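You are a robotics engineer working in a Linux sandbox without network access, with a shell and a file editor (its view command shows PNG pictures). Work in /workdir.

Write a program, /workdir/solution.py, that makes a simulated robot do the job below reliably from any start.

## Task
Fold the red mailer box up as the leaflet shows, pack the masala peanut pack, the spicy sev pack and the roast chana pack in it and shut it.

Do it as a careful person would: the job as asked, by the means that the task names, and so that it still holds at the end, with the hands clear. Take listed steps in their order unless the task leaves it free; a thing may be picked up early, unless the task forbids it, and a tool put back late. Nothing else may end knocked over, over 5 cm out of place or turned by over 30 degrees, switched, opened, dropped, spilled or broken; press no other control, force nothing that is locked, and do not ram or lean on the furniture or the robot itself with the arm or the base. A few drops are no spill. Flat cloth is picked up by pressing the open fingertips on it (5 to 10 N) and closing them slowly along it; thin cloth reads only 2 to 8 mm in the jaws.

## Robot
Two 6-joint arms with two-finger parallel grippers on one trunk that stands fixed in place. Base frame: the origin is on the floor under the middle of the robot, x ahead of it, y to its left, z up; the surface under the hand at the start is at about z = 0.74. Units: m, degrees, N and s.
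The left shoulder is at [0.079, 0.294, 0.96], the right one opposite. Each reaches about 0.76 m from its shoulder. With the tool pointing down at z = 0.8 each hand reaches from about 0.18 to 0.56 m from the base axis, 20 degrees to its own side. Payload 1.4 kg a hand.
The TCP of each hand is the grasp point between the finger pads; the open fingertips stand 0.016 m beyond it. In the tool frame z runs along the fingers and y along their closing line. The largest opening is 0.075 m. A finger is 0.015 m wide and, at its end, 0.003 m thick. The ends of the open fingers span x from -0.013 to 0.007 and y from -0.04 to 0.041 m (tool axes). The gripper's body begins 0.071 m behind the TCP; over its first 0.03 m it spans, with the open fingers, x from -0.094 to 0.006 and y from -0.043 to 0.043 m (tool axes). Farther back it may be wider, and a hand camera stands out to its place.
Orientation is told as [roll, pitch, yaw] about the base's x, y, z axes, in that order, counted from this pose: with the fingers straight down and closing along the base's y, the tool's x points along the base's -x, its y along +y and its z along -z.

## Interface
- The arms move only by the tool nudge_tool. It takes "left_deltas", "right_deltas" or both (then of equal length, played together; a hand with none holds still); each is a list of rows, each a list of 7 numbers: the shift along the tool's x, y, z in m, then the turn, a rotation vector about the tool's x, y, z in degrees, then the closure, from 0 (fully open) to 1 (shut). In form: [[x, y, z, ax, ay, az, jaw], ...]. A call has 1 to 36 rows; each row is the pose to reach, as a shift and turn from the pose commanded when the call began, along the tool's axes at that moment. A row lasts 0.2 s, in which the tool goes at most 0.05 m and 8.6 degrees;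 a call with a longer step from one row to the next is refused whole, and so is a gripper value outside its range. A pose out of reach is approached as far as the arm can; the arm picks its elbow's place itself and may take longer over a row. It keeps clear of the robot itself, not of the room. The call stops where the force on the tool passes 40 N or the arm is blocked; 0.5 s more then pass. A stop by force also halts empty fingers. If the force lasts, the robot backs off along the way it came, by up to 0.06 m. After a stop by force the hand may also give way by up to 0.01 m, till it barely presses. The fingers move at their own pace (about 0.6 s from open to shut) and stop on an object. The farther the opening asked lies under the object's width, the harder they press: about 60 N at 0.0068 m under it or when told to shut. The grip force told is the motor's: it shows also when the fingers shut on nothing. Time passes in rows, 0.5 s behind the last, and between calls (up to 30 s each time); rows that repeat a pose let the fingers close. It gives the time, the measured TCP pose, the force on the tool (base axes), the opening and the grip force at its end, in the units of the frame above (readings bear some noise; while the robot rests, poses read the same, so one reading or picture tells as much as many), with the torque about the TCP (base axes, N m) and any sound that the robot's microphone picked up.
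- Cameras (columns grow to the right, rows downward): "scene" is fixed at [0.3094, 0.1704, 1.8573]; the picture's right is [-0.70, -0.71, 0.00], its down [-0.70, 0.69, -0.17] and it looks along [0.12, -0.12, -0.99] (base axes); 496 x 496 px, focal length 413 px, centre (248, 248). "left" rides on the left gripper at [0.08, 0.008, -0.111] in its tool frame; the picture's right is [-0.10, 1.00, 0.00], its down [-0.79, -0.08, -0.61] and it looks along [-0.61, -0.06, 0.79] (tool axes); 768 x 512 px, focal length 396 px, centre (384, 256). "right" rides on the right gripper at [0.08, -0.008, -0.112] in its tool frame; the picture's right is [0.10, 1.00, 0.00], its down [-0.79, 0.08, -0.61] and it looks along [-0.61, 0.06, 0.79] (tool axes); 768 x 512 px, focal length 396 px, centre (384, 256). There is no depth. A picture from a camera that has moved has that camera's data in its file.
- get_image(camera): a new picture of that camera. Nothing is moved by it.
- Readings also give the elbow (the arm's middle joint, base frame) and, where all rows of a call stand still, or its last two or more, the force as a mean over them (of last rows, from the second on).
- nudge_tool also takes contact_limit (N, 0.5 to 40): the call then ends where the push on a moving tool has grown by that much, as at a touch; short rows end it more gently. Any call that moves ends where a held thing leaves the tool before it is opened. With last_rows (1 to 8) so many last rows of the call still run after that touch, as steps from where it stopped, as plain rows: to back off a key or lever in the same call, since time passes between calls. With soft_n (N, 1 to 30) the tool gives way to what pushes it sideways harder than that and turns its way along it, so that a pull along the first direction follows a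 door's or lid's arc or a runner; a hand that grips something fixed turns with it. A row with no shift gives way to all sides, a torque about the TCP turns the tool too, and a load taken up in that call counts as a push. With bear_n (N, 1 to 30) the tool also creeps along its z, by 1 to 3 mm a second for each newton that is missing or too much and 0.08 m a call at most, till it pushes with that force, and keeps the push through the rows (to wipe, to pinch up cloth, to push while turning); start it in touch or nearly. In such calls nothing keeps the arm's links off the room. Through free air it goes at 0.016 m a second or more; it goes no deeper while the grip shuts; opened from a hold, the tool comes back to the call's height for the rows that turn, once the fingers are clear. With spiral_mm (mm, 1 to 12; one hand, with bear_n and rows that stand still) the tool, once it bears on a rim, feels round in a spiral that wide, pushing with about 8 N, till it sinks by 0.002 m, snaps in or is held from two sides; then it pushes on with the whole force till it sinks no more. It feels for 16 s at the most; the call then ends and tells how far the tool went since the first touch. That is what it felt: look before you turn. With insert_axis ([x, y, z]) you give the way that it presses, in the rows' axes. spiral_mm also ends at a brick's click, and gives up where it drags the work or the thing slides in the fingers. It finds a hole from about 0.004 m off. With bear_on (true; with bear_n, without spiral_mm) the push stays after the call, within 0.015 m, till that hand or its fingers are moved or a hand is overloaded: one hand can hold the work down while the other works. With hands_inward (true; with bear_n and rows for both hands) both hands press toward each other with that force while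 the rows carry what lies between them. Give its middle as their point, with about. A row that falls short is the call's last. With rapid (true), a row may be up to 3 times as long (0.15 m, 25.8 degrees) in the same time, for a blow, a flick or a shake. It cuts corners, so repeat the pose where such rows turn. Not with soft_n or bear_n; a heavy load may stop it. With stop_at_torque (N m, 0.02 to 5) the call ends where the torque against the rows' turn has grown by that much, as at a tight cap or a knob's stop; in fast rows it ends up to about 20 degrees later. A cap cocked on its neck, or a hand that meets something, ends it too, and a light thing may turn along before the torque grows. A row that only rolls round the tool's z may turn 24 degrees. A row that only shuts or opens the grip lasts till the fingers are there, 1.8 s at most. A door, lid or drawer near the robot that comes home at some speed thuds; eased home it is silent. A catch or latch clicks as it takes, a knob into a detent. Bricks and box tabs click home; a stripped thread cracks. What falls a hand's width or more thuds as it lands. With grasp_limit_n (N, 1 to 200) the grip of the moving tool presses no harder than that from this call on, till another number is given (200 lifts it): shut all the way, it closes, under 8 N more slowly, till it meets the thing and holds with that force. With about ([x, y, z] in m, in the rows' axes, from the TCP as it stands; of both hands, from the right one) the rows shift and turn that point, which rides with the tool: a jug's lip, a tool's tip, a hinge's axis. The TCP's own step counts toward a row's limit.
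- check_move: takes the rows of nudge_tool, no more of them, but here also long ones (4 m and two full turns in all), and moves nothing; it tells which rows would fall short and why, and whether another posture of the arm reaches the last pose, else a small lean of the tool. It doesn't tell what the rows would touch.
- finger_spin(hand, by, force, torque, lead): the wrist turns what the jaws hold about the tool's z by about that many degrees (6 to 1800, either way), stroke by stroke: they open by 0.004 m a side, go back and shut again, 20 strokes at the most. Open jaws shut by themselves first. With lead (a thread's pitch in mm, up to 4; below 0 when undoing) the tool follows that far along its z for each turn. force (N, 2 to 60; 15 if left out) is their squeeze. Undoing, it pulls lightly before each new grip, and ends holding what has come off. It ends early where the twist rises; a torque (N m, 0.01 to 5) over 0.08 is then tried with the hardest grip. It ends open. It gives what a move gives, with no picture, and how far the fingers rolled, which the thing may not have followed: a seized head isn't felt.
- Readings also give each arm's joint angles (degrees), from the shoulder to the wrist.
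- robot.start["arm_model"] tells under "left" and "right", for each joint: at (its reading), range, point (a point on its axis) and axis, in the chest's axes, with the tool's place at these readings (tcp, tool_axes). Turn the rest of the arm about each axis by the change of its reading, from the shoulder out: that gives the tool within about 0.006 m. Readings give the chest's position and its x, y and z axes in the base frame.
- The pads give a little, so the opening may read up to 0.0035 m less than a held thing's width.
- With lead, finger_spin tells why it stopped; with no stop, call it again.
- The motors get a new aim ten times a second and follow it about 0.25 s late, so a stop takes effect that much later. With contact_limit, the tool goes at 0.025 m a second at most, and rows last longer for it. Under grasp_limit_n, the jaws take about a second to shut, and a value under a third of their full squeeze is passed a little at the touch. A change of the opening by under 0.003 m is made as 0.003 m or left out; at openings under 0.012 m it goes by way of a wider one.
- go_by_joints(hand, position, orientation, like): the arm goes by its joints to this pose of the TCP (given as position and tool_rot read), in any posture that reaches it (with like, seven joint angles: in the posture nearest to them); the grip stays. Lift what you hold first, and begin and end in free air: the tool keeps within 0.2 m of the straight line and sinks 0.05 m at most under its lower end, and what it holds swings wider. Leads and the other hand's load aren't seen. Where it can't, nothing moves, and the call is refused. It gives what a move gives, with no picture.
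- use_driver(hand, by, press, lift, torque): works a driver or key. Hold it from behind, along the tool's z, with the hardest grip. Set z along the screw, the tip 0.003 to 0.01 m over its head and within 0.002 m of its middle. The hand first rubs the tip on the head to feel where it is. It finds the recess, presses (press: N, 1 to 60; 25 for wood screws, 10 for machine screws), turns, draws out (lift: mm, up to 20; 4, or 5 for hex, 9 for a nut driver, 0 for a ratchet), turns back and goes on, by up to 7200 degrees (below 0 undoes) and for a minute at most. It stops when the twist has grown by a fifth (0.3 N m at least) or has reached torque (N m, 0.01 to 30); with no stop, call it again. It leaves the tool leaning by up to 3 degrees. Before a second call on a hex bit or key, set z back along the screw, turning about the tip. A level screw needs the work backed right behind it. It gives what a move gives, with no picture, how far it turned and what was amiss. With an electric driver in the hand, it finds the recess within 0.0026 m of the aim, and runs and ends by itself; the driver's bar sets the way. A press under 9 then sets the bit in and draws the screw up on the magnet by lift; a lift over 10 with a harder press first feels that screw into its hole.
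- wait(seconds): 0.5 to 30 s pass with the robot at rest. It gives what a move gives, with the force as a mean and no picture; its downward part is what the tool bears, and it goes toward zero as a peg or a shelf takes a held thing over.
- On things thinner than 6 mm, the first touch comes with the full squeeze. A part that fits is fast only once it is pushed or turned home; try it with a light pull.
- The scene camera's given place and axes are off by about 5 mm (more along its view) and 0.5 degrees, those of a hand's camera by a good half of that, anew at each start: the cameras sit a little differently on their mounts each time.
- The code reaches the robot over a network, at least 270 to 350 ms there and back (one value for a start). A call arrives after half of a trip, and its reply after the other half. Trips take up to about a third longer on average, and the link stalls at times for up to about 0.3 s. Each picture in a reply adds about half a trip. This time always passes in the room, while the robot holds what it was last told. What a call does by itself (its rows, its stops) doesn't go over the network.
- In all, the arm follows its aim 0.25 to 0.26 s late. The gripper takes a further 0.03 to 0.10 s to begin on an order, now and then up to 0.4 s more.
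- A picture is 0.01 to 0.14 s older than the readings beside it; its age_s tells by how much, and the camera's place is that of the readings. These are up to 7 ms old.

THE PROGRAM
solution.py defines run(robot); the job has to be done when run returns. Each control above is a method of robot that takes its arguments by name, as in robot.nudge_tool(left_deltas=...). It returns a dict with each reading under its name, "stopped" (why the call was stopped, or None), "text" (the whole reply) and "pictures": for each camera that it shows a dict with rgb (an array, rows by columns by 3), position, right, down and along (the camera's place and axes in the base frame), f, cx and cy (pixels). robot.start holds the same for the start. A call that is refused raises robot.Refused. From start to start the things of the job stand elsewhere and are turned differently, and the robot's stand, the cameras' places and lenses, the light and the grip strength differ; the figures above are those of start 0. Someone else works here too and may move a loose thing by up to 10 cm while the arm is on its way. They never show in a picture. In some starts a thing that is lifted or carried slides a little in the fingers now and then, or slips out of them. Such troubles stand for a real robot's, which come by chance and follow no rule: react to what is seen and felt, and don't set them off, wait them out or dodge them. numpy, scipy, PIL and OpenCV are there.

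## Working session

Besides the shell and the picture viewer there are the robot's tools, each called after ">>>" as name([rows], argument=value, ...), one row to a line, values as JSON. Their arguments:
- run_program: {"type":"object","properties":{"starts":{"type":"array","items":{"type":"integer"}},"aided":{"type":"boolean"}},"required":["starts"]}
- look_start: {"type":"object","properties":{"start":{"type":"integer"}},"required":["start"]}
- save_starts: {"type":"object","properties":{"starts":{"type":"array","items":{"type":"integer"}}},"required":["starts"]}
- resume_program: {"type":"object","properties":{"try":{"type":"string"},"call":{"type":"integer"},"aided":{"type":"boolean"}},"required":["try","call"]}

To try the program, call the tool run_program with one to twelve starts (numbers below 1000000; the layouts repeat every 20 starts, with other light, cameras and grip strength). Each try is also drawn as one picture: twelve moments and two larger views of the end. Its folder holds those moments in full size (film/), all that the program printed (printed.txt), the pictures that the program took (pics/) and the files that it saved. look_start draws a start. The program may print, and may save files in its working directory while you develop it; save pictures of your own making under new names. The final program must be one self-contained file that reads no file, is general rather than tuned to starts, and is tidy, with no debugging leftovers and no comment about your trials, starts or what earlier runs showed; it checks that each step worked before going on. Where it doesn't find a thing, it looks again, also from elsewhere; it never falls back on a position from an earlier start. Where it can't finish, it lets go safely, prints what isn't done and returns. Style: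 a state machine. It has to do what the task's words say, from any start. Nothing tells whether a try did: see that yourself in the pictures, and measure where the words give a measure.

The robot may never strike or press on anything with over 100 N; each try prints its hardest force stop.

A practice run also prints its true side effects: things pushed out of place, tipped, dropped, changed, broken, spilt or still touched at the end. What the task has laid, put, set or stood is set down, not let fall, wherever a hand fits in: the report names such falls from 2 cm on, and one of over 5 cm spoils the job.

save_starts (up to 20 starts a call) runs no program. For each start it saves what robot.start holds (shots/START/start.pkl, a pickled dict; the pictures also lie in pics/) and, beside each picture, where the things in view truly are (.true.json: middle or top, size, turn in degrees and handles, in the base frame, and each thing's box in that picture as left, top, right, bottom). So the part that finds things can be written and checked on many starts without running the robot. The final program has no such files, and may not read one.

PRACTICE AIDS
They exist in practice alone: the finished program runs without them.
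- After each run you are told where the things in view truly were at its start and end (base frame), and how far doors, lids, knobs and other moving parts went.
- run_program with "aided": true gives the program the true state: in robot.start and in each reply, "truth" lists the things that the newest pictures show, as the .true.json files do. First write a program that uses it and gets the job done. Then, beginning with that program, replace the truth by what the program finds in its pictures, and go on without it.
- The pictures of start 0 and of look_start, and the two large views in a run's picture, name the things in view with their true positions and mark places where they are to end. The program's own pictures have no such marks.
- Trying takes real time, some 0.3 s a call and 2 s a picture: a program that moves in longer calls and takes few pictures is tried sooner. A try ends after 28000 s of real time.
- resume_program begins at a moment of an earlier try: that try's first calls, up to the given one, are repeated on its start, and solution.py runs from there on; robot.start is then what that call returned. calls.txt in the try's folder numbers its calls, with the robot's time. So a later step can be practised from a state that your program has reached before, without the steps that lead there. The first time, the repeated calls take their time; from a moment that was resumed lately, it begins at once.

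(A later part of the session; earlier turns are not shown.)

```bash
cd /workdir; cat src/d_job.py
```

```text
# ------------------------------------------------------------------------------- ways to stand

OTHER = {'left': 'right', 'right': 'left'}
HOME = {'left': Aim((390, 440, 945), tool(-62, 62), gap=OPEN), 'right': Aim((330, -215, 945), tool(62, 60), gap=OPEN)}

# Where the box is put so that the arms reach what they fold: x, y and yaw.
TURNING_PLACE = vec(390, 190)
WALL_POSE = vec(410, 114, 93)
SIDE_POSE = {'left': vec(400, 190, 12), 'right': vec(375, 190, -3)}
FLAP_POSE = {'left': vec(412, 70, 28), 'right': vec(415, 140, -20)}

# Views of the flat blank from which an arm's errors show best: azimuth, slope, roll and distance.
SURVEY = {'left': ((-80, 55, -20, 370), (-100, 95, 20, 310), (-10, 90, 0, 310), (100, 110, 10, 320)),
          'right': ((90, 55, 0, 390), (60, 50, -90, 340), (50, 70, -20, 320), (110, 35, 90, 370))}
PLACES_IN_BOX = dict(zip(TINTS, (33, -33, 0)))


def gaze(point, azimuth, slope, roll, distance):
    """The aim at which a hand's camera has the point in view, clear of the fingers."""
    return Aim(point, tool(azimuth, slope, roll), vec(80, 0, -111) + distance * vec(-sind(26), 0, cosd(26)), gap=OPEN)


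def steep(hand, points):
    """The steepest way in which the hand easily points at all these places."""
    azimuth = heading(np.mean(points, 0) - foot(hand))
    for slope in range(85, 34, -5):
        if all(leeway(hand, Aim(p + z * EZ, tool(azimuth, slope))) > 14 for p in points for z in (0, 40)):
            return tool(azimuth, slope)
    raise Trouble(f'the box is beyond the reach of the {hand} hand')


def scoop(hand, lean, tilt=24, yaw=0):
    """The tool as it comes at the hand's wall from outside, leaning back to get under it."""
    return rot(EZ, SIDE[hand] * yaw) @ rot(EY, SIDE[hand] * lean) @ tool(-90, 90 - tilt)


def lower_pad(hand):
    return vec(5, SIDE[hand] * OPEN / 2, 16)


def pack_grip(place, yaw):
    """The turn with the least sideways lean in which the right hand reaches a lying pack."""
    choices = []
    for azimuth, cost in ((yaw % 180, 0), (yaw % 180 - 180, 12)):
        along = vec(cosd(azimuth), sind(azimuth), 0)
        outward = np.sign(np.cross(along, EZ) @ (place - foot('right')))
        for lean in range(0, 50, 3):
            R = rot(along, -outward * lean) @ tool(azimuth, 65)
            if all(leeway('right', Aim(place + z * EZ, R)) > 8 for z in (0, 80)):
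                choices.append((lean + cost, R))
    if not choices:
        raise Trouble('a pack lies out of reach')
    return min(choices, key=lambda choice: choice[0])[1]


def require(condition, complaint):
    if not condition:
        raise Trouble(complaint)


class Job:
    """The moves that fold and pack the box; each step begins and ends with both hands free."""

    def __init__(self, robot):
        self.arms, self.box = Arms(robot), Box(0, 0, 0)
        self.eyes = Eyes(robot, self.arms, self.box)
        self.found, self.pressed, self.packed, self.repeats = False, set(), set(), 0

    # ---- what has been seen and heard

    def is_at(self, pose, within):
        return np.linalg.norm((self.box.pose - pose) * (1, 1, 1.5)) < within

    def is_folded(self, **least):
        return all(self.box.angles[name.replace('_', ' ')] > angle for name, angle in least.items())

    def is_closed(self, side):
        outer, top, inner = (self.box.angles[f'{side} {part}'] for part in ('outer', 'top', 'inner'))
        return self.is_locked(side) or (outer > 80 and top + inner > 165)

    def is_locked(self, side):
        return self.arms.clicks >= (2 if side == 'left' else 4)

    def is_shut(self):
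        return self.box.angles['back'] + self.box.angles['lid'] > 175 and self.is_folded(tuck=75)

    # ---- small moves

    def park(self, *hands):
        self.arms.swing(**{hand: [HOME[hand]] for hand in hands or HANDS})

    def inspect(self, slip=5):
        self.park()
        if self.found:
            self.eyes.look('scene', *HANDS, slip=slip)

    def confirm(self, hand):
        require(self.eyes.look('scene', hand) < 15, 'the box has been moved')

    def hover(self, hand, *aims):
        """Go to a place above the box and make sure that the box is still where it was."""
        self.arms.swing(**{hand: aims})
        self.confirm(hand)

    def press(self, force, confirm=False, **spots):
        """Set the shut fingertips down and lean on them."""
        arms = self.arms
        arms.swing(**{hand: [aim.shifted(45 * EZ, gap=0)] for hand, aim in spots.items()})
        if confirm:
            self.confirm(next(iter(spots)))
        arms.play({hand: [aim.shifted(12 * EZ), aim.shifted(-4 * EZ, push=-EZ, pace=4)]
                   for hand, aim in spots.items()}, pace=15)
        for share in (0.5, 1):
            arms.play({hand: [arms.here(hand, push=-share * force * EZ)] for hand in spots}, pace=12)

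    def lift(self, *hands, by=45):
        """Take the weight off the fingertips and raise them."""
        self.arms.play({hand: [self.arms.here(hand).shifted(z * EZ) for z in (0, 12, by)] for hand in hands}, pace=20)

    def lean(self, hand, force, pace=12):
        self.arms.move(hand, self.arms.here(hand, push=-force * EZ), pace=pace)

    def pinch(self, hand, force):
        self.arms.jaws(hand, 0, force)
        require(self.arms.width(hand) > 1, f'the {hand} hand has missed the card')

    def let_go(self, hand):
        self.lean(hand, 0, 15)
        self.arms.jaws(hand, 30)
        clear = self.arms.aim[hand].shifted(70 * EZ)
        self.arms.move(hand, clear, clear.shifted(self.box.R @ vec(-20, SIDE[hand] * 45, 35)))

    def back_off(self):
        """After trouble: let go, draw the hands out and up, and look at the box afresh."""
        arms, eyes = self.arms, self.eyes
        for hand in HANDS:
            arms.settle(hand)
            arms.jaws(hand, min(OPEN, max(arms.width(hand) + 10, 15)))
        for hand in HANDS:
            here = arms.here(hand)
            out = here.shifted(-50 * here.R[:, 2])
            arms.move(hand, out, out.shifted(max(0, TABLE + 200 - out.point[2]) * EZ), pace=20)
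        eyes.doubt.update({name: max(doubt, 12) for name, doubt in eyes.doubt.items() if doubt > 2})
        self.inspect(slip=15)

    # ---- finding the box and bringing it where it is needed

    def find_blank(self):
        self.park()
        for camera in ('scene', *HANDS):
            try:
                return self.eyes.find_blank(camera)
            except Trouble:
                continue
        raise Trouble('no camera shows the flat box')

    def survey(self):
        """Look at the blank from all round, which shows how each arm and its camera are off."""
        self.find_blank()
        for hand in HANDS:
            views = []
            for view in SURVEY[hand]:
                aim = gaze(self.box.origin, *view)
                if leeway(hand, aim) > 2:
                    self.arms.swing(**{hand: [aim]})
                    self.eyes.look(hand, slip=8)
                    views.append(self.eyes.views[hand])
            require(views, f'the box is beyond the reach of the {hand} hand')
            self.eyes.find_fingers(views)
            self.park(hand)
        self.found = True

    def shove(self, poses):
        """Slide and turn the flat blank through these poses under two pressing fingertips."""
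        box = self.box
        poses = np.vstack([box.pose] + [np.linspace(a, b, 2 + int(np.linalg.norm((b - a) * (1, 1, 2)) / 20))[1:]
                                        for a, b in zip([box.pose] + poses, poses)])
        grip = rot(EZ, -(box.pose[2] + poses[-1, 2]) / 2) @ vec(0, 105, 0)
        tracks = {hand: np.array([Box(*pose).world(SIDE[hand] * grip + CARD * EZ) for pose in poses])
                  for hand in HANDS}
        self.press(12, True, **{hand: Aim(track[0], steep(hand, track)) for hand, track in tracks.items()})
        self.arms.play({hand: [self.arms.aim[hand].shifted((p - track[0]), push=12 * (0.5 * unit(way) - EZ))
                               for p, way in zip(track, np.gradient(track, axis=0))]
                        for hand, track in tracks.items()}, pace=60)
        self.lift(*HANDS)
        box.place(*poses[-1])
        self.eyes.look('scene', 'left', slip=20)

    def place_blank(self):
        """Turn the blank in strokes, clear of the tray, till its lid points to the left."""
        for _ in range(6):
            if self.is_at(WALL_POSE, 14):
                return
            now, left = self.box.pose[2], WALL_POSE[2] - self.box.pose[2]
            then = now + np.clip(left + np.clip(left, -5, 5), -55, 55)
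            poses = [vec(*TURNING_PLACE, now + 1), vec(*TURNING_PLACE, min(then, 80))] if now < 70 else []
            self.shove(poses + [vec(*WALL_POSE[:2], then)] * int(then > 80))

    def carry(self, hand, goal):
        """Slide the box to a pose by the wall that the hand pinches."""
        box, held = self.box, self.arms.aim[hand]
        grip, R = box.local(held.point), box.R.T @ held.R
        self.arms.move(hand, *[Box(*pose).aim(grip, R) for pose in np.linspace(box.pose, goal, 7)[1:]],
                       pace=25, bend=6)
        box.place(*goal)
        self.eyes.look('scene', OTHER[hand], slip=10, tilt=1)

    def carry_by_front(self, pose):
        arms, box, R, grip = self.arms, self.box, rot(EY, -11) @ tool(-90, 84), vec(-64, 25, 38)
        over = [box.aim((130, 0, 270), tool(-90, 60))] * int(box.pose[2] > 45)
        self.hover('left', *over, box.aim(grip + (10, 0, 190), tool(-90, 66)), box.aim(grip + (-8, 0, 120), R, gap=60))
        arms.move('left', box.aim(grip + (-8, 0, 45), R), box.aim(grip, R), pace=20)
        self.pinch('left', 25)
        self.eyes.expect({'front': 78}, 6)
        self.carry('left', pose)
        arms.jaws('left', 38)
        arms.move('left', box.aim(grip + (-15, 0, 90), R), box.aim(grip + (-10, 60, 170), R))
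        if pose[2] > 45:
            arms.swing(left=[box.aim((130, 0, 270), tool(-90, 60))])

    def at_side(self, hand, z, **more):
        """The aim that has a finger on either side of the hand's side wall."""
        return self.box.aim((8, SIDE[hand] * 89.7, z), tool(0, 65), **more)

    def straddle(self, hand, z):
        aside = self.box.R @ vec(-30, SIDE[hand] * 20, 0)
        self.hover(hand, self.at_side(hand, 170, gap=38).shifted(aside), self.at_side(hand, 95, gap=38))
        self.arms.move(hand, self.at_side(hand, 60), self.at_side(hand, z), pace=20)

    def carry_by_side(self, pose):
        self.straddle('left', 27)
        self.pinch('left', 40)
        self.carry('left', pose)

    def bring_box(self, pose):
        """See to it that the box stands at a pose, by the means that its shape allows."""
        if pose is None or self.is_at(pose, 28):
            return
        if self.is_closed('left'):
            self.carry_by_side(pose)
            self.let_go('left')
        elif self.is_folded(front=55):
            self.carry_by_front(pose)
        else:
            self.place_blank()
        self.inspect()
        require(self.is_at(pose, 40), 'the box does not go where it is needed')

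    # ---- front and back wall

    def round_wall(self, hand, angle, radius, push=0, lean=52, gap=0):
        """The aim that has the fingertip behind the hand's wall when that stands at an angle."""
        out = SIDE[hand] * EX
        along, normal = out * cosd(angle) + EZ * sind(angle), EZ * cosd(angle) - out * sind(angle)
        return self.box.aim(HALF_X * out + (0, 20, CARD / 2) + radius * along - 4 * normal, scoop(hand, lean),
                            push * normal, at=lower_pad(hand) if gap else TIP, gap=gap)

    def wall_angle(self, hand):
        """The angle of the hand's wall, from where the fingertip behind it is."""
        x, _, z = self.box.local(self.arms.where(hand)) * (SIDE[hand], 1, 1) - (HALF_X, 0, CARD / 2)
        return (heading((x, z)) + np.degrees(4 / max(np.hypot(x, z), 10))) % 360

    def drive(self, hand, first, last, aim, push):
        """Sweep a wall up to an angle, pushing harder for as long as the finger lags; return the push."""
        for _ in range(4):
            angles = np.linspace(first, last, int(abs(last - first) / 12) + 2)[1:]
            self.arms.move(hand, *[aim(angle, push) for angle in angles], pace=18)
            first = self.wall_angle(hand)
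            if last - first < 5 or push >= 12:
                break
            push = min(12, push + 0.16 * (last - first))
        return push

    def overfold(self, hand, first, push, forces, goal, radius):
        """Fold a wall so far over the base that it springs back to upright."""
        def aim(angle, push, radius=52):
            return self.round_wall(hand, angle, radius, push, np.interp(angle, (90, 150), (52, 30)))

        self.drive(hand, first, 126, aim, push)
        for force in forces:
            self.arms.move(hand, aim(min(self.wall_angle(hand) + 5, 160), force, radius), pace=10)
            if self.wall_angle(hand) > goal + 3 * self.repeats:
                break
        self.arms.move(hand, aim(140, 0), aim(115, 0), self.round_wall(hand, 80, 60),
                       self.round_wall(hand, 50, 110), pace=20)

    def feel_table(self, point, R):
        """Touch the table with the left hand's lower pad, and return the height that it reads there."""
        def aim(z, **more):
            return self.box.aim(point + z * EZ, R, at=lower_pad('left'), **more)

        self.arms.swing(left=[aim(45, gap=OPEN)])
        self.arms.move('left', aim(12), aim(-4, push=-EZ, pace=4), pace=15, rest=1)
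        return self.box.local(self.arms.where('left'))[2] * EZ

    def tuck_edge(self, angles=()):
        R, t = self.box.panel('tuck', angles)
        return R @ vec(289, 20, 0) + t

    def flick(self):
        """Lift the tuck flap's edge by friction on one corner of a pad, so far that it stays up a little."""
        arms, box, pad, edge = self.arms, self.box, lower_pad('left'), self.tuck_edge()
        level = self.feel_table(edge * (1, 1, 0) + 14 * EX, scoop('left', 10, 24, 13))
        arms.move('left', box.aim(edge * (1, 1, 0) + level, scoop('left', 10, 24, 13), (-8, 0, -1.5), at=pad), pace=7)
        beside, aims = box.local(arms.where('left')) - edge, []
        for back, lid, tuck, lift in ((3, 5, 3, 1), (5, 11, 6, 1.6), (6, 19, 8, 2.2), (6, 27, 8, 2.5), (9, 31, 8, 2.5)):
            angles = {'back': back, 'lid': lid, 'tuck': tuck}
            R, push = scoop('left', 10 + 0.3 * (back + lid + tuck), 24, 13), box.panel('tuck', angles)[0] @ (-8, 0, lift)
            aims.append(box.aim(self.tuck_edge(angles) + beside, R, push, at=pad))
        self.eyes.expect({'back': 0}, 1)
        self.eyes.expect({'lid': 6, 'tuck': 0}, 5)
        if beside[0] > -14:
            arms.move('left', *aims)
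        here = box.local(arms.where('left'))
        arms.move('left', box.aim(here, scoop('left', 25), at=pad),
                  box.aim((330, 20, max(0.7 * here[2], 30)), scoop('left', 35), at=pad))
        self.eyes.look('scene', 'left')

    def raise_lid(self, first, last, radius):
< truncated lines 322-481 >
...             for a in np.linspace(25, 90, 6)], pace=20)
        arms.move(hand, *[under(90, top, 13, 2.5, lean, OPEN) for top, lean in ((25, 8), (45, 3), (65, 0))], pace=15)
        arms.move(hand, astride(43, 68, 75, 90, 2.5), astride(44, 52, 72, 110, 2.5), pace=8)
        arms.move(hand, *[astride(*row) for row in (
            (46, 46, 56, 117, 2.5), (51, 36, 47, 130, 2.5), (55, 28, 42, 141, 2.5), (60, 19, 37, 151, 2),
            (66, 11, 31, 159, 2))], pace=4, rest=1)
        arms.move(hand, astride(76, 10, 18, 170, 2), astride(85, 10, 9.6, 180, 0).but(gap=0), pace=4, rest=2)
        arms.move(hand, self.at_side(hand, 12))
        thickness = arms.width(hand)
        arms.jaws(hand, thickness + 14)
        require(6 < thickness < 11, f'the {hand} side does not close')

    def seat_tabs(self, hand):
        """Pinch the side lightly, which brings its tabs over their slots, and draw it down till they click."""
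        for height, force in ((30, 9), (22, 9), (30, 14)):
            if not self.is_locked(hand):
                self.arms.move(hand, self.at_side(hand, height, gap=22), pace=20)
                self.pinch(hand, force)
                self.lean(hand, 10, 8)
                self.lean(hand, 19, 5)
                self.lean(hand, 0, 15)
                self.arms.jaws(hand, 22)
        self.arms.move(hand, self.at_side(hand, 30, gap=30), self.at_side(hand, 110))

    def close_side(self, hand):
        """Fold the ears in, roll the side over them and seat it."""
        if hand == 'left':
            self.hold_front(82)
        else:
            self.carry_by_side(SIDE_POSE['right'])
            self.lean('left', 15)
        self.fold_ear(hand, 'back')
        self.fold_ear(hand, 'front')
        if hand == 'left':
            self.straighten_walls()
        self.eyes.expect({f'{hand} outer': 90, f'{hand} top': 82, f'{hand} inner': 98,
                          f'{hand} front ear': 90, f'{hand} back ear': 90}, 0.5)
        self.eyes.expect({'front': 88, 'back': 88}, 1.5)
        self.roll_side(hand)
        self.seat_tabs(hand)
        self.let_go(OTHER[hand])

    def touch_top(self, hand, aim):
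        """Set the fingertips on top of the hand's side; aim gives their aim for a place and height."""
        self.hover(hand, aim(12, 150).shifted(self.box.R @ vec(-30, 0, 0)), aim(0, 105))
        for across in (0, -5, 5, -10):
            self.arms.move(hand, aim(across, 82), aim(across, 60).but(push=-EZ, pace=4), pace=20, rest=1)
            if self.box.local(self.arms.where(hand))[2] > 64:
                return
            self.arms.move(hand, aim(across, 82), pace=20)
        raise Trouble(f'the top of the {hand} side is not to be felt')

    def press_side(self, hand):
        """Press on top of the side, so that its tabs go all the way home."""
        if not self.is_locked(hand):
            self.straddle(hand, 30)
            self.seat_tabs(hand)
        self.touch_top(hand, lambda across, z: self.box.aim((8, SIDE[hand] * (87 + across), z), tool(0, 72), gap=5))
        for force in (10, 20, 28):
            self.lean(hand, force)
        self.lift(hand)
        if self.is_locked(hand):
            self.pressed.add(hand)

    # ---- the flaps of the lid

    def on_lid(self, panel, angles, point, R, push=(0, 0, 0), **more):
        """An aim in a panel's flat coordinates, with the tool turned as if the panel stood upright."""
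        frame, shift = self.box.panel(panel, angles)
        return self.box.aim(frame @ vec(*point) + shift, frame @ rot(EY, 90) @ R, frame @ vec(*push), **more)

    def wring(self, hand, aim, first, most, rest):
        """Pinch a flap, turn it over its crease and let it come back to where it rests."""
        arms = self.arms
        arms.swing(**{hand: [aim(first, 70).but(gap=52)]})
        arms.move(hand, aim(first), pace=30)
        self.pinch(hand, 30)
        arms.move(hand, *map(aim, np.r_[np.linspace(first, most, 15)[1:], np.linspace(most, rest, 7)[1:]]))
        arms.jaws(hand, 22)
        arms.move(hand, aim(rest, 52), pace=30)

    def fold_wing(self, hand):
        """Fold a wing so far onto the lid that it springs back to square."""
        arms, s, name, R = self.arms, SIDE[hand], f'{hand} wing', tool(-SIDE[hand] * 88, 13)

        def held(angle, out=0):
            return self.on_lid(name, {name: angle}, (184, s * (110 + out), CARD / 2), tool(-s * 90, 18))

        def astride(angle, gap, push=0, radius=39):
            along, normal = vec(0, s * cosd(angle), sind(angle)), vec(0, -s * sind(angle), cosd(angle))
            return self.on_lid('lid', {}, vec(184, s * 81.6, CARD / 2) + radius * along - CARD / 2 * normal, R,
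                               push * normal, at=(0, -np.sign(R[0, 1]) * gap / 2, 16), gap=gap)

        self.eyes.expect({name: 88}, 12)
        self.eyes.expect({'lid': self.box.angles['lid']}, 8)
        if self.box.angles[name] < 30:
            self.wring(hand, held, self.box.angles[name], 95, 50)
            arms.move(hand, astride(20, 50, 0, 85), pace=25)
        else:
            arms.swing(**{hand: [astride(20, 50, 0, 85)]})
        arms.move(hand, astride(25, 50, 0, 55), pace=25)
        arms.move(hand, *[astride(*row) for row in (
            (45, 60, 0), (60, 62, 0.5), (75, 62, 1), (90, 58, 2), (105, 52, 2.5), (120, 44, 2), (135, 36, 1.5),
            (150, 26, 1), (168, 12, 0))], pace=12, rest=2)
        deeper = self.on_lid('lid', {}, (184, s * 40, CARD), R, gap=10)
        arms.move(hand, astride(150, 30), deeper.but(gap=30), deeper, pace=12, rest=2)
        arms.move(hand, astride(150, 35), astride(120, 60), astride(90, 70), astride(70, 70, 0, 50),
                  astride(35, 70, 0, 88), pace=22)

    def fold_right_wing(self):
        self.carry_by_side(FLAP_POSE['right'])
        self.lean('left', 12)
        self.fold_wing('right')
        self.park('right')
        self.carry('left', FLAP_POSE['left'])
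        self.let_go('left')

    def fold_left_wing(self):
        self.hold_front(90)
        self.fold_wing('left')
        self.let_go('right')

    def fold_tuck(self):
        """Fold the tuck flap only half, so that it will spring against the front wall and hold the lid."""
        lid = self.box.angles['lid']

        def held(angle, out=0):
            return self.on_lid('tuck', {'tuck': angle, 'lid': np.interp(angle, (0, 70), (lid, -28))},
                               (254 + out * sind(25), 54 + out * cosd(25), CARD / 2), tool(-90, 25))

        self.hold_front(90)
        self.eyes.expect({'tuck': 52})
        self.eyes.expect({'lid': lid}, 8)
        self.wring('left', held, self.box.angles['tuck'], 105, 54)
        self.let_go('right')

    # ---- packing

    def find_pack(self, name):
        """Find a pack, and look at it closely from a side that shows all of it."""
        for camera in ('scene', 'right', 'left'):
            view = self.eyes.take(camera)
            places = pack_spot(name, view, view.eye(self.eyes.errors))[0]
            if len(places) > 300:
                break
        require(len(places) > 300, f'the {name} is not to be seen')
        for azimuth, slope in ((80, 80), (45, 85), (100, 60), (10, 85)):
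            aim = gaze(places.mean(0), azimuth, slope, 0, 300)
            if leeway('right', aim) > 2:
                self.arms.swing(right=[aim])
                view = self.eyes.take('right')
                pose = pack_pose(name, view, view.eye(self.eyes.errors))
                if pose:
                    return pose
        raise Trouble(f'the {name} is not in plain view')

    def pick(self, name):
        arms, (place, yaw) = self.arms, self.find_pack(name)
        grip = Aim(place + 5 * EZ, pack_grip(place, yaw))
        arms.swing(right=[grip.shifted(85 * EZ, gap=64)])
        view = self.eyes.take('right')
        again = pack_pose(name, view, view.eye(self.eyes.errors))
        if again:
            require(np.linalg.norm(again[0] - place) < 15, f'the {name} has been moved')
            grip = grip.but(point=again[0] + 5 * EZ)
        arms.move('right', grip.shifted(27 * EZ), grip.but(pace=7), pace=25, rest=1)
        arms.jaws('right', 0, 16)
        require(abs(arms.width('right') - 41) < 5, f'the {name} is not between the fingers')
        arms.move('right', grip.shifted(15 * EZ, pace=8), grip.shifted(110 * EZ), holding=True)

    def in_box(self, y, z, **more):
        """The aim that leads the right hand into the box, past its lid."""
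        return self.box.aim((np.interp(z, (20, 80, 125), (3, -4, -30)), y, z), tool(0, 65), **more)

    def stow(self, name):
        arms, y = self.arms, PLACES_IN_BOX[name]
        self.hover('right', self.in_box(y, 125))
        require(arms.width('right') > 30, f'the {name} has slipped from the fingers')
        arms.move('right', self.in_box(y, 80), self.in_box(y, 30), self.in_box(y, CARD + 4, push=-1.5 * EZ, pace=7),
                  pace=25, rest=1, holding=True)
        arms.jaws('right', arms.width('right') + 7)
        arms.move('right', self.in_box(y, 35, pace=10), self.in_box(y, 80), self.in_box(y, 125))

    def make_room(self):
        """Spread the two packs in the box apart with the backs of the fingers."""
        arms = self.arms
        self.hover('right', self.in_box(0, 125, gap=0))
        arms.move('right', self.in_box(0, 80), self.in_box(0, 30), self.in_box(0, CARD + 4, pace=7), pace=25, rest=1)
        arms.move('right', *[self.in_box(0, CARD + 4, gap=gap) for gap in (12, 20, 28, 36, 44, 52, 52, 44)])
        arms.move('right', self.in_box(0, 35, pace=10), self.in_box(0, 80), self.in_box(0, 125))

    def is_in_box(self, name):
        self.arms.swing(right=[gaze(self.box.origin, 50, 78, 0, 290)])
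        view = self.eyes.take('right')
        places = pack_spot(name, view, view.eye(self.eyes.errors))[0]
        return len(places) > 300 and np.all(np.abs(self.box.local(places.mean(0))[:2]) < (45, 80))

    def pack(self, name):
        if not (self.repeats and self.is_in_box(name)):
            if not PLACES_IN_BOX[name]:
                self.make_room()
            self.park('right')
            self.pick(name)
            self.stow(name)
            require(self.is_in_box(name), f'the {name} is not in the box')
        self.packed.add(name)

    # ---- shutting

    def shut(self):
        """Bring the lid down in the fork of the open fingers, which bends the tuck flap in behind the front wall."""
        arms, box = self.arms, self.box

        def fork(lid):
            return rot(EY, np.interp(lid, (0, 45), (8, -10))) @ tool(-90, np.interp(lid, (0, 50), (45, 60)))

        def on_tuck(lid, tuck, push=0, off=0):
            R, t = box.panel('tuck', {'lid': lid, 'tuck': tuck})
            return box.aim(R @ vec(270.7, 10, -1 - off) + t, fork(lid), push * R[:, 2], at=(0, -30, 16), gap=60)

        def on_top(lid, push, gap=OPEN):
            R, t = box.panel('lid', {'lid': lid})
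            return box.aim(R @ vec(185.7, 10, -1) + t, fork(lid), push * R[:, 2], at=(0, gap / 2, 16), gap=gap)

        self.touch_top('right', lambda across, z: box.aim((15, -87.5 - across, z), rot(EX, 35) @ tool(0, 75), gap=0))
        self.lean('right', 10)
        self.lean('right', 20)
        require(box.local(arms.where('right'))[2] > 58, 'the finger has slid off the right side')
        lid, tuck = box.angles['lid'], box.angles['tuck']
        first = on_tuck(lid, tuck, off=22)
        self.eyes.expect({'lid': 91, 'tuck': 88}, 12)
        arms.swing(left=[first.shifted(box.R @ vec(0, 110, 45), gap=60), first.shifted(35 * EZ)])
        arms.move('left', first, pace=20)
        arms.move('left', on_tuck(lid, tuck, 0.5), *[on_tuck(*row) for row in (
            (0, tuck + 4, 1), (15, 60, 1.5), (28, 70, 2.2)) if row[0] > lid], pace=12)
        arms.move('left', *[on_tuck(*row) for row in (
            (36, 82, 3), (42, 95, 3.6), (47, 106, 4), (52, 113, 4))], pace=10)
        arms.move('left', on_tuck(58, 113, 4), on_tuck(66, 108, 4), pace=8)
        arms.move('left', on_top(72, 3.5, 68), on_top(80, 4), on_top(88, 6), pace=8)
        arms.move('left', on_top(90, 12), pace=8, rest=2)
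        arms.move('left', on_top(88, 0), on_top(70, 0), on_top(70, 0).shifted(60 * EZ, pace=30), pace=8)
        self.lift('right')
        arms.swing(**{hand: [gaze(box.origin + 45 * EZ, -SIDE[hand] * 75, 45, 0, 340)] for hand in HANDS})
        self.eyes.look('scene', *HANDS)


# ------------------------------------------------------------------------------- state machine

# A state has the pose that the box is brought to first, what is then done, and the test that it is done.
State = namedtuple('State', 'name pose act is_done')


def side_states(side):
    return (State(f'close the {side} side', SIDE_POSE[side] if side == 'left' else None,
                  lambda job: job.close_side(side), lambda job: job.is_closed(side)),
            State(f'lock the {side} side', SIDE_POSE[side],
                  lambda job: job.press_side(side), lambda job: side in job.pressed))


def pack_state(name):
    return State(f'pack the {name}', FLAP_POSE['left'], lambda job: job.pack(name), lambda job: name in job.packed)


STATES = (
    State('find the blank', None, Job.survey, lambda job: job.found),
    State('prop the lid up', WALL_POSE, Job.prop_lid, lambda job: job.is_folded(back=9)),
    State('fold the front wall', WALL_POSE, Job.fold_front,
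          lambda job: job.is_folded(front=79) or job.is_folded(back=50)),
    State('fold the back wall', WALL_POSE, Job.fold_back,
          lambda job: job.is_folded(back=82 if job.box.pose[2] > 45 else 50)),
    *side_states('left'),
    *side_states('right'),
    State('fold the right wing', None, Job.fold_right_wing, lambda job: job.is_folded(right_wing=78)),
    State('fold the left wing', FLAP_POSE['left'], Job.fold_left_wing, lambda job: job.is_folded(left_wing=78)),
    State('fold the tuck flap', FLAP_POSE['left'], Job.fold_tuck, lambda job: job.is_folded(tuck=30)),
    *map(pack_state, TINTS),
    State('shut the lid', FLAP_POSE['left'], Job.shut, Job.is_shut))
BACK_OFF = State('back off', None, Job.back_off, None)
TRIES = 4


def run(robot):
    """Always take up the first state that is not done; after trouble, back off and look first."""
    job, tries, state = Job(robot), Counter(), STATES[0]
    while state and tries[state.name] < TRIES:
        job.repeats = tries[state.name]
        tries[state.name] += 1
        try:
            job.bring_box(state.pose)
            state.act(job)
            if state is not BACK_OFF:
                job.inspect()
        except Trouble as trouble:
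            print(f'Trouble while trying to {state.name}: {trouble}')
            state = BACK_OFF
        else:
            tries[BACK_OFF.name] = 0
            state = next((state for state in STATES if not state.is_done(job)), None)
    left = [state.name for state in STATES if not state.is_done(job)]
    print('Not done: ' + ', '.join(left) if left else 'The box is folded, packed and shut.')
```

```bash
cd /workdir; sed -n 318,485p src/d_job.py
```

```text
                  box.aim((330, 20, max(0.7 * here[2], 30)), scoop('left', 35), at=pad))
        self.eyes.look('scene', 'left')

    def raise_lid(self, first, last, radius):
        """With the lower finger under the tuck flap, swing the lid and the back wall up."""
        self.arms.move('left', *[self.round_wall('left', angle, np.interp(angle, (15, 50), radius), 1.2, 55, OPEN)
                                 for angle in np.linspace(first, last, int((last - first) / 12) + 1)], pace=25)

    def prop_lid(self):
        """Bend the back crease so that the lid stands off the table."""
        arms, box = self.arms, self.box
        self.press(23, True, right=box.aim((-30, 20, CARD), scoop('right', 30, 15)))
        for _ in range(4):
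            if self.tuck_edge()[2] < 7:
                self.flick()
        require(self.tuck_edge()[2] > 5, 'the tuck flap does not come off the table')
        level = self.feel_table(vec(309, 20, 0), scoop('left', 57))
        level += np.clip(self.tuck_edge()[2] / 2 - 3, 0.5, 10) * EZ
        arms.move('left', *[box.aim(vec(x, 20, 0) + level, scoop('left', 57), at=lower_pad('left'))
                            for x in (309, 260)], pace=8)
        self.eyes.expect({'back': 14, 'lid': 9}, 7)
        self.raise_lid(8, 58 + 4 * self.repeats, (200, 200))
        arms.move('left', *[self.round_wall('left', angle, radius, gap=OPEN)
                            for angle, radius in ((35, 205), (20, 220), (20, 255), (35, 275))])
        self.lift('right')

    def scoop_front(self):
        """Tip the blank over its propped back wall, get under the front wall and raise it."""
        arms, box = self.arms, self.box

        def aim(angle, radius, push=0):
            return self.round_wall('right', angle, radius, push, gap=OPEN)

        spot, R = box.panel('back')[0] @ vec(45, 20, 0) + HALF_X * EX, scoop('left', 5, 15)
        self.hover('left', box.aim(spot + 90 * EZ, R, gap=0))
        arms.move('left', box.aim(spot + 12 * EZ, R), box.aim((*spot[:2], 4), R, -5 * EZ, pace=6))
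        arms.swing(right=[aim(25, 130)])
        arms.move('right', aim(11, 82), aim(16, 45), pace=20)
        self.lift('left', by=60)
        self.press(24, left=box.aim((20, 10, CARD), scoop('left', 36, 15)))
        self.eyes.expect({'front': 86, 'left front ear': -25, 'right front ear': -25})
        push = self.drive('right', 16, 72, lambda angle, push: aim(angle, 48, push * min(1, angle / 30)), 6)
        arms.move('right', aim(45, 50), aim(24, 70), aim(24, 95))
        return push

    def fold_front(self):
        arms, box = self.arms, self.box
        if self.is_folded(front=25):
            push = 5.5
            self.press(24, True, left=box.aim((20, 10, CARD), scoop('left', 36, 15)))
            self.eyes.expect({'front': 86, 'left front ear': -25, 'right front ear': -25})
            arms.swing(right=[self.round_wall('right', 25, 130)])
        else:
            push = self.scoop_front() - 1
        arms.move('right', self.round_wall('right', 24, 95, lean=48), self.round_wall('right', 22, 58, lean=50))
        self.overfold('right', 25, push, (10, 13, 16, 19, 22, 25), 154, 52)
        self.lift('left', by=90)

    def fold_back(self):
        """Fold the back wall, while the right hand holds the base down and leans out of the lid's way."""
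        arms, box, eyes, angle = self.arms, self.box, self.eyes, self.box.angles['back']

        def leaning(lean, force):
            return upright.but(R=box.R @ scoop('right', lean, 15), push=-force * EZ)

        arms.swing(left=[self.round_wall('left', min(angle, 40), 275, gap=OPEN)])
        self.hover('right', box.aim((-100, 20, 150), scoop('right', 20, 15), gap=0),
                   box.aim((-18, 0, 95), scoop('right', 4, 15)))
        self.press(24, right=box.aim((-18, 0, CARD), scoop('right', 0, 15)))
        upright = arms.aim['right']
        eyes.expect({'front': 66, 'left front ear': -15, 'right front ear': -15}, 10)
        arms.move('right', leaning(32, 24))
        eyes.look('scene', 'left')
        eyes.expect({'back': 85, 'lid': -35, 'left back ear': -38, 'right back ear': -38})
        eyes.expect({'front': 70, 'left front ear': -16, 'right front ear': -16}, 10)
        if angle < 50:
            arms.move('left', *[self.round_wall('left', angle - 8, radius, 0, 55, OPEN) for radius in (245, 172)])
            self.raise_lid(angle, 110, (172, 184))
            arms.move('left', *[self.round_wall('left', *at, gap=OPEN) for at in ((85, 190), (55, 200), (42, 245))])
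        arms.move('left', *[self.round_wall('left', *at, lean=57) for at in ((38, 245), (30, 130), (42, 58))])
        self.overfold('left', 50, 6.5, (14, 19, 23, 26, 29, 32, 34), 163, 59)
        arms.move('right', leaning(32, 15), leaning(40, 15), pace=15, rest=2)
        arms.move('right', leaning(0, 12), bend=5)
        self.lift('right', by=100)
        arms.swing(left=[box.aim((260, 20, 130), scoop('left', 45))])

    # ---- ears and side walls

    def hold_front(self, angle):
        """Pinch the front wall with the right hand, set it to an angle and lean on it."""
        def aim(height, **more):
            wall = rot(EY, angle - 90)
            return self.box.aim(vec(-HALF_X, -55, CARD / 2) + wall @ (height * EZ), wall @ tool(90, 56), **more)

        self.hover('right', aim(120, gap=52))
        self.arms.move('right', aim(80), aim(32), pace=20)
        self.pinch('right', 30)
        self.lean('right', 15)
        self.eyes.expect({'front': angle}, min(4, self.eyes.doubt['front'] + 1))

    def fold_ear(self, hand, wall):
        """Fold an ear so far in that it springs back to lie along the side."""
        s, end, name = SIDE[hand], 1 if wall == 'back' else -1, f'{hand} {wall} ear'

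        def aim(angle, push=0, radius=40, up=0):
            along, normal = vec(-end * sind(angle), s * cosd(angle), 0), vec(-end * cosd(angle), -s * sind(angle), 0)
            if wall == 'back':
                R = tool(-s * np.interp(angle, (-45, 20, 155), (82, 80, 72)), np.interp(angle, (20, 155), (34, 44)),
                         s * np.interp(angle, (10, 120), (-75, 0)))
            else:
                R = tool(-s * np.interp(angle, (-45, 60, 155), (74, 92, 105)), 42)
            return self.box.aim(vec(end * HALF_X, s * 89.8, 22 + up) + radius * along - 4 * normal, R,
                                push * normal, gap=0)

        for _ in range(3):
            if self.box.angles[name] > 70:
                return
            first = min(self.box.angles[name], 0) - (40 if wall == 'back' else 28)
            start, outward = aim(first, 0, 50), self.box.R @ (s * EY)
            self.eyes.expect({name: 85}, 10)
            self.arms.swing(**{hand: [start.shifted(55 * outward + 40 * EZ, gap=0)]})
            self.arms.move(hand, start.shifted(40 * outward + 8 * EZ), start, pace=25)
            self.arms.move(hand, *[aim(angle, 2.2) for angle in np.linspace(first + 25, 156, 13)], pace=18)
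            self.arms.move(hand, aim(130), aim(100), aim(75, 0, 45), aim(60, 0, 95, 25), pace=22)
            self.arms.swing(**{hand: [self.box.aim((0, s * 210, 75), tool(-s * 85, 60), gap=OPEN)]})
            self.eyes.look('scene', hand)
        require(self.box.angles[name] > 70, f'the {name} does not stay in')

    def straighten_walls(self):
        """Nudge the back wall and tilt the held front wall upright, or the side won't close over their ears."""
        arms, box = self.arms, self.box

        def aim(x, y, z=36, push=0):
            return box.aim((x, y, z), tool(-82, 34, -75), -push * EX, gap=0)

        arms.swing(left=[aim(40, 190, 70), aim(90, 150, 45)])
        arms.move('left', aim(85, 76), aim(60, 76, push=3), pace=20, rest=1)
        arms.move('left', aim(80, 76), aim(85, 150, 45), aim(40, 190, 70), pace=20)
        arms.move('right', arms.aim['right'].turned(box.world((-HALF_X, 0, CARD / 2)), rot(box.R @ EY, 5)))

    def roll_side(self, hand):
        """Raise the side, while the other hand holds the box, and roll it over the ears."""
        arms, box, s, holder = self.arms, self.box, SIDE[hand], OTHER[hand]

        def leaning(lean):
            return rot(EX, -s * lean) @ tool(0, 65)

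        def under(outer, top, inner, push, lean, gap):
            R, t = box.panel(f'{hand} inner', {f'{hand} outer': outer, f'{hand} top': top, f'{hand} inner': inner})
            return box.aim(R @ vec(0, s * 210, -5) + t, leaning(lean), push * R[:, 2],
                           at=(0, -s * gap / 2, 16), gap=gap)

        def astride(y, z, gap, angle, push):
            return box.aim((8, s * y, z), leaning(0), push * vec(0, -s * cosd(angle), -sind(angle)),
                           at=(0, -s * gap / 2, 16), gap=gap)

        held = arms.aim[holder]
        level = held.but(push=(0, 0, 0))
        arms.swing(**{hand: [box.aim((20, s * 275, 70), leaning(52), gap=0)]})
        arms.move(holder, level, level.turned(box.world((0, -s * HALF_Y, 0)), rot(box.R @ EX, s * 13)), pace=15)
        arms.move(hand, box.aim((0, s * 255, 38), leaning(52)), box.aim((0, s * 205, 32), leaning(52)), pace=20)
        arms.move(holder, level, held, pace=15)
        arms.move(hand, *[under(a, 8, 8, 1.6, np.interp(a, (30, 90), (52, 15)), np.interp(a, (55, 90), (0, OPEN)))
                          for a in np.linspace(25, 90, 6)], pace=20)
        arms.move(hand, *[under(90, top, 13, 2.5, lean, OPEN) for top, lean in ((25, 8), (45, 3), (65, 0))], pace=15)
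        arms.move(hand, astride(43, 68, 75, 90, 2.5), astride(44, 52, 72, 110, 2.5), pace=8)
        arms.move(hand, *[astride(*row) for row in (
            (46, 46, 56, 117, 2.5), (51, 36, 47, 130, 2.5), (55, 28, 42, 141, 2.5), (60, 19, 37, 151, 2),
```

```bash
cd /workdir; cat src/a_arms.py src/b_box.py
```

```text
"""Fold the red mailer box up, pack the three snack packs in it and shut it.

Lengths are in mm, angles in degrees and forces in N; only the calls to the robot use metres.
The box frame has its origin under the middle of the base, X towards the lid and Y to the left.
"""
import re
from collections import Counter, namedtuple
from dataclasses import dataclass, replace

import cv2
import numpy as np
from scipy.ndimage import map_coordinates
from scipy.optimize import least_squares
from scipy.spatial.distance import cdist
from scipy.spatial.transform import Rotation


class Trouble(Exception):
    """A step did not go as planned."""


# ------------------------------------------------------------------------------------ geometry

def vec(*values):
    return np.array(values, float)


def unit(v):
    return v / np.linalg.norm(v)


def sind(angle):
    return np.sin(np.radians(angle))


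def cosd(angle):
    return np.cos(np.radians(angle))


def heading(v):
    return np.degrees(np.arctan2(v[1], v[0]))


def turn(v):
    """The rotation matrix of a rotation vector."""
    angle = np.linalg.norm(v)
    if angle < 1e-9:
        return np.eye(3)
    K = np.array([[0, -v[2], v[1]], [v[2], 0, -v[0]], [-v[1], v[0], 0]]) / angle
    return np.eye(3) + sind(angle) * K + (1 - cosd(angle)) * K @ K


def rot(axis, angle):
    return turn(unit(axis) * angle)


def turn_of(R):
    return Rotation.from_matrix(R).as_rotvec(degrees=True)


EX, EY, EZ = np.eye(3)
TABLE = 740.0


# ---------------------------------------------------------------------------------------- arms

HANDS = ('left', 'right')
SIDE = {'left': 1, 'right': -1}
OPEN = 75.0
TIP = vec(0, 0, 16)
DOWN = np.diag([-1.0, 1, -1])
JOINT_LOW = vec(-148, -88, 2, -88, 2, -118)
JOINT_HIGH = vec(173, 118, 175, 88, 178, 118)
JOINT_STIFFNESS = vec(80, 80, 80, 10, 10, 10) * 1000  # N mm per radian


def tool(azimuth, slope, roll=0):
    """Fingers towards the azimuth, sloping down; without roll they close level, camera behind."""
    return rot(EZ, azimuth) @ rot(EY, slope - 90) @ DOWN @ rot(EZ, roll)


def foot(hand):
    """Where the arm's first axis passes the shoulder."""
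    return vec(60, 300 * SIDE[hand], 960)


def forward(hand, q):
    """The TCP, the tool's axes, and a point and the axis of each joint."""
    s = SIDE[hand]
    out = vec(cosd(q[0]), -s * sind(q[0]), 0)
    across = vec(-out[1], out[0], 0)

    def link(angle):
        return sind(angle) * out + cosd(angle) * EZ

    shoulder = foot(hand) + 20 * out
    elbow = shoulder + 264 * link(q[1])
    bend = elbow + 245 * link(q[1] + q[2]) + 60 * link(q[1] + q[2] - 90)
    pitch = q[1] + q[2] + q[3]
    wrist, up = bend + 74 * link(pitch), link(pitch - 90)
    z = rot(s * up, q[4] - 90) @ link(pitch)
    x = rot(-s * z, q[5]) @ -up
    points = np.array([foot(hand), shoulder, elbow, bend, wrist, wrist])
    axes = np.array([-s * EZ, across, across, across, s * up, -s * z])
    return wrist + 166 * z + 44 * x, np.c_[x, np.cross(z, x), z], points, axes


def inverse(hand, tcp, R):
    """The joint angles for a pose of the tool; one that is too far gives a stretched arm."""
    s, z = SIDE[hand], R[:, 2]
    wrist = tcp + R @ vec(-44, 0, -166) - foot(hand)
    out = unit(wrist * (1, 1, 0))
    pitch = np.arctan2(-z[2], z @ out)
    r, h = wrist @ out - 20 - 74 * np.cos(pitch), wrist[2] + 74 * np.sin(pitch)
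    upper, fore, span = 264, np.hypot(245, 60), np.hypot(r, h)
    first = np.arctan2(h, r) + np.arccos(np.clip(
        (upper ** 2 + span ** 2 - fore ** 2) / (2 * upper * span), -1, 1))
    second = np.arctan2(h - upper * np.sin(first), r - upper * np.cos(first)) - np.arctan2(60, 245)
    unrolled = -(np.sin(pitch) * out + np.cos(pitch) * EZ)
    return np.degrees([
        -s * np.arctan2(out[1], out[0]), np.pi / 2 - first, first - second, pitch + second,
        np.pi / 2 + s * np.arcsin(np.clip(z @ np.cross(EZ, out), -1, 1)),
        -s * np.arctan2(np.cross(unrolled, R[:, 0]) @ z, unrolled @ R[:, 0])])


def read_pose(reading, hand):
    R = Rotation.from_euler('xyz', reading[hand + '_tool_rot'], degrees=True).as_matrix() @ DOWN
    return vec(*reading[hand + '_position']) * 1000, R


def read_joints(reading, hand):
    return np.delete(reading[hand + '_joint angles'], 2)


def true_pose(reading, hand, offset):
    """The pose of the tool, given how far each joint is from its reading."""
    q, (p, R) = read_joints(reading, hand), read_pose(reading, hand)
    (p0, R0), (p1, R1) = forward(hand, q)[:2], forward(hand, q + offset)[:2]
    return p + p1 - p0, R1 @ R0.T @ R


@dataclass
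class Aim:
    """Where the point `at` of the tool is to be, how the tool is turned, and what it pushes with.

    gap is the opening of the jaws (None keeps it) and pace the longest row on the way there.
    """
    point: np.ndarray
    R: np.ndarray
    at: np.ndarray = (0, 0, 16)
    push: np.ndarray = (0, 0, 0)
    gap: float = None
    pace: float = None

    def __post_init__(self):
        self.point, self.at, self.push = vec(*self.point), vec(*self.at), vec(*self.push)

    @property
    def tcp(self):
        return self.point - self.R @ self.at

    def but(self, **changes):
        return replace(self, **{'gap': None, 'pace': None, **changes})

    def shifted(self, by, **changes):
        return self.but(point=self.point + by, **changes)

    def turned(self, pivot, R, **changes):
        return self.but(point=pivot + R @ (self.point - pivot), R=R @ self.R, **changes)


def leeway(hand, aim):
    """How many degrees the aim leaves to a joint's limit or to a nearly stretched elbow."""
    q = inverse(hand, aim.tcp, aim.R)
    return min((q - JOINT_LOW).min(), (JOINT_HIGH - q).min(), q[2] - 25)


class Arms:
    """Moves the two soft arms by aims in true room coordinates."""

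    def __init__(self, robot):
        self.robot, self.reading = robot, robot.start
        self.offset = {hand: np.zeros(6) for hand in HANDS}
        self.sent = {hand: read_pose(self.reading, hand) for hand in HANDS}
        self.gap = {hand: min(OPEN, self.width(hand)) for hand in HANDS}
        self.aim = {hand: Aim(*self.sent[hand], at=(0, 0, 0)) for hand in HANDS}
        self.unsure, self.clicks = set(HANDS), 0

    def width(self, hand):
        return self.reading[hand + '_grip_width'] * 1000

    def here(self, hand, **changes):
        """The hand's last aim, moved to where the hand has got to and without a push."""
        p, R = true_pose(self.reading, hand, self.offset[hand])
        return self.aim[hand].but(**{'point': p + R @ self.aim[hand].at, 'push': (0, 0, 0), **changes})

    def where(self, hand):
        return self.here(hand).point

    def joints(self, hand, aim):
        """Joint angles for an aim; at a joint's limit the tool leans so as to keep to the point."""
        low, high = JOINT_LOW + self.offset[hand], JOINT_HIGH + self.offset[hand]
        low[2] = 20
        q = inverse(hand, aim.tcp, aim.R)
        if np.all((low < q) & (q < high)):
            return q

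        def miss(q):
            p, R = forward(hand, q)[:2]
            return np.r_[p + R @ aim.at - aim.point, 0.5 * turn_of(R @ aim.R.T)]

        best = least_squares(miss, np.clip(q, low + 1, high - 1), bounds=(low, high), xtol=1e-4)
        if np.linalg.norm(best.fun[3:]) > 0.5 * 20:
            raise Trouble(f'the {hand} hand cannot reach {aim.point.round()}')
        return best.x

    def command(self, hand, aim):
        """The pose to ask for, so that the joints give way to the aim under its push."""
        q = self.joints(hand, aim)
        _, _, points, axes = forward(hand, q)
        give = np.degrees(np.cross(axes, aim.point - points) @ aim.push / JOINT_STIFFNESS)
        return forward(hand, np.clip(q + give - self.offset[hand], JOINT_LOW, JOINT_HIGH))[:2]

    def rows(self, hand, aims, pace, bend):
        """The poses and openings, row by row, that lead through the aims."""
        rows, (p0, R0), gap0 = [], self.sent[hand], self.gap[hand]
        for aim in aims:
            p, R = self.command(hand, aim)
            gap, v = gap0 if aim.gap is None else aim.gap, turn_of(R0.T @ R)
            n = int(np.ceil(max(1, np.linalg.norm(p - p0) / (aim.pace or pace), np.linalg.norm(v) / bend)))
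            rows += [(p0 + (p - p0) * k, R0 @ turn(v * k), gap0 + (gap - gap0) * k)
                     for k in np.arange(1, n + 1) / n]
            p0, R0, gap0 = p, R, gap
        return rows

    def play(self, paths, pace=40, bend=8, rest=0, **options):
        """Take the hands through their aims side by side."""
        rows = {hand: self.rows(hand, aims, pace, bend) for hand, aims in paths.items()}
        self.aim.update({hand: aims[-1] for hand, aims in paths.items()})
        count = max(map(len, rows.values())) + rest
        for hand in rows:
            rows[hand] += rows[hand][-1:] * (count - len(rows[hand]))
        self.send(rows, count, **options)

    def send(self, rows, count, holding=False, **options):
        """Send rows; a stop is trouble, unless card merely slid from between the fingers."""
        done = 0
        while done < count:
            last, deltas = min(done + 36, count), {}
            for hand in rows:
                p0, R0 = self.sent[hand]
                deltas[hand + '_deltas'] = [
                    np.r_[R0.T @ (p - p0) / 1000, turn_of(R0.T @ R), np.clip(1 - gap / OPEN, 0, 1)].tolist()
                    for p, R, gap in rows[hand][done:last]]
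            try:
                self.reading = self.robot.nudge_tool(**deltas, **options)
            except self.robot.Refused as refusal:
                raise Trouble(f'a move was refused: {refusal}')
            self.clicks += str(self.reading.get('heard')).count('click')
            stop = self.reading['stopped'] or '; '.join(
                f'{key}: {text}' for key, text in self.reading.items() if 'reach' in key)
            slid = 'left the tool' in stop and not holding and re.search(r'row (\d+)', stop)
            if slid:
                last = done + max(1, int(slid[1]))
            for hand in rows:
                p, R, self.gap[hand] = rows[hand][last - 1]
                self.sent[hand] = read_pose(self.reading, hand) if stop else (p, R)
            if stop:
                self.unsure |= set(rows)
                if not slid:
                    raise Trouble(stop)
            done = last

    def move(self, hand, *aims, **how):
        self.play({hand: aims}, **how)

    def jaws(self, hand, gap, force=200):
        """Open or shut the fingers where they are, and wait for them."""
        self.send({hand: [(*self.sent[hand], gap)]}, 1, grasp_limit_n=force)

    def settle(self, hand):
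        """Command the pose that the hand has, so that later shifts count from a known pose."""
        p, R = read_pose(self.reading, hand)
        angles = Rotation.from_matrix(R @ DOWN).as_euler('xyz', degrees=True)
        try:
            self.reading = self.robot.go_by_joints(
                hand=hand, position=(p / 1000).tolist(), orientation=angles.tolist(),
                like=list(self.reading[hand + '_joint angles']))
        except self.robot.Refused:
            return
        self.sent[hand] = p, R
        self.unsure.discard(hand)

    def swing(self, **goals):
        """Move through free air, along straight lines in the joints."""
        paths = {}
        for hand, aims in goals.items():
            if hand in self.unsure:
                self.settle(hand)
            q0, paths[hand] = inverse(hand, *self.sent[hand]) + self.offset[hand], []
            for aim in aims:
                q, (p0, R0) = self.joints(hand, aim), forward(hand, q0)[:2]
                n = int(np.ceil(max(1, np.linalg.norm(aim.tcp - p0) / 38, np.abs(q - q0).max() / 10,
                                    np.linalg.norm(turn_of(R0.T @ aim.R)) / 7.4)))
                paths[hand] += [Aim(*forward(hand, q0 + (q - q0) * k / n)[:2], (0, 0, 0), gap=aim.gap)
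                                for k in range(1, n)] + [aim]
                q0 = q
        self.play(paths, pace=49, bend=8.5)


# ----------------------------------------------------------------------------------------- box

CARD = 2.7
HALF_X, HALF_Y = 56.4, 93.2


def cut_blank():
    """For each panel its parent, its crease (axis and place) and its outline in the flat blank."""
    def mirrored(half):
        return half + [(x, -y) for x, y in half[::-1]]

    notch = [(-121.6 + 10 * sind(a), 10 * cosd(a)) for a in (0, 25, 50, 75)]
    corner = [(264 + 25 * sind(a), 52 + 25 * cosd(a)) for a in (0, 22, 45, 68, 90)]
    panels = {
        'base': (None, None, mirrored([(-HALF_X, HALF_Y), (HALF_X, HALF_Y)])),
        'front': ('base', (0, -HALF_X), mirrored([(-HALF_X, 89.8), (-121.6, 89.8)] + notch)),
        'back': ('base', (0, HALF_X), mirrored([(HALF_X, 89.8), (121.7, 89.8)])),
        'lid': ('back', (0, 121.7), mirrored([(121.7, 81.6), (230.7, 81.6)])),
        'tuck': ('lid', (0, 230.7), mirrored([(230.7, 77)] + corner))}
    ear = [(60, 89.8), (60, 139), (63, 142), (104, 142), (117.3, 118), (119.5, 89.8)]
    wing = [(123, 81.6), (128, 100), (138, 113), (151, 124.5), (171, 137), (204, 137), (223.5, 81.6)]
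    for side, s in SIDE.items():
        for name, parent, crease, outline in (
                ('front ear', 'front', 89.8, [(-x, y) for x, y in ear]),
                ('back ear', 'back', 89.8, ear),
                ('wing', 'lid', 81.6, wing),
                ('outer', 'base', HALF_Y, [(-58.2, HALF_Y), (-58.2, 158.3), (58.2, 158.3), (58.2, HALF_Y)]),
                ('top', f'{side} outer', 158.3, [(-54, 158.3), (-54, 165.3), (54, 165.3), (54, 158.3)]),
                ('inner', f'{side} top', 165.3, [(-54, 165.3), (-51, 228.3), (51, 228.3), (54, 165.3)])):
            panels[f'{side} {name}'] = parent, (1, s * crease), [(x, s * y) for x, y in outline]
    return panels


def crease_of(name):
    """A point of the panel's crease in the flat blank, and the way from it into the panel."""
    axis, place = PANELS[name][1]
    out = np.eye(3)[axis] * np.sign(place)
    return out * abs(place) + EZ * CARD / 2, out


PANELS = cut_blank()
NAMES = list(PANELS)
CREASES = {name: (crease_of(name)[0], np.cross(crease_of(name)[1], EZ)) for name in NAMES[1:]}


def fold(angles):
    """For each panel the turn and shift that take its flat coordinates to the box frame."""
    frames = {'base': (np.eye(3), np.zeros(3))}
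    for name, (point, axis) in CREASES.items():
        R, t = frames[PANELS[name][0]]
        bend = turn(axis * angles.get(name, 0))
        frames[name] = R @ bend, t + R @ (point - bend @ point)
    return frames


class Box:
    """Where the box stands and how far each crease is folded."""

    def __init__(self, x, y, yaw):
        self.angles = dict.fromkeys(CREASES, 0.0)
        self.place(x, y, yaw)

    def place(self, x, y, yaw):
        self.pose, self.origin, self.R = vec(x, y, yaw), vec(x, y, TABLE), rot(EZ, yaw)

    def world(self, point):
        return self.origin + self.R @ vec(*point)

    def local(self, point):
        return self.R.T @ (point - self.origin)

    def panel(self, name, angles=()):
        """The frame of a panel, with some creases taken to be folded otherwise."""
        return fold({**self.angles, **dict(angles)})[name]

    def aim(self, point, R, push=(0, 0, 0), **more):
        """An aim that is given in the box frame."""
        return Aim(self.world(point), self.R @ R, push=self.R @ vec(*push), **more)
```

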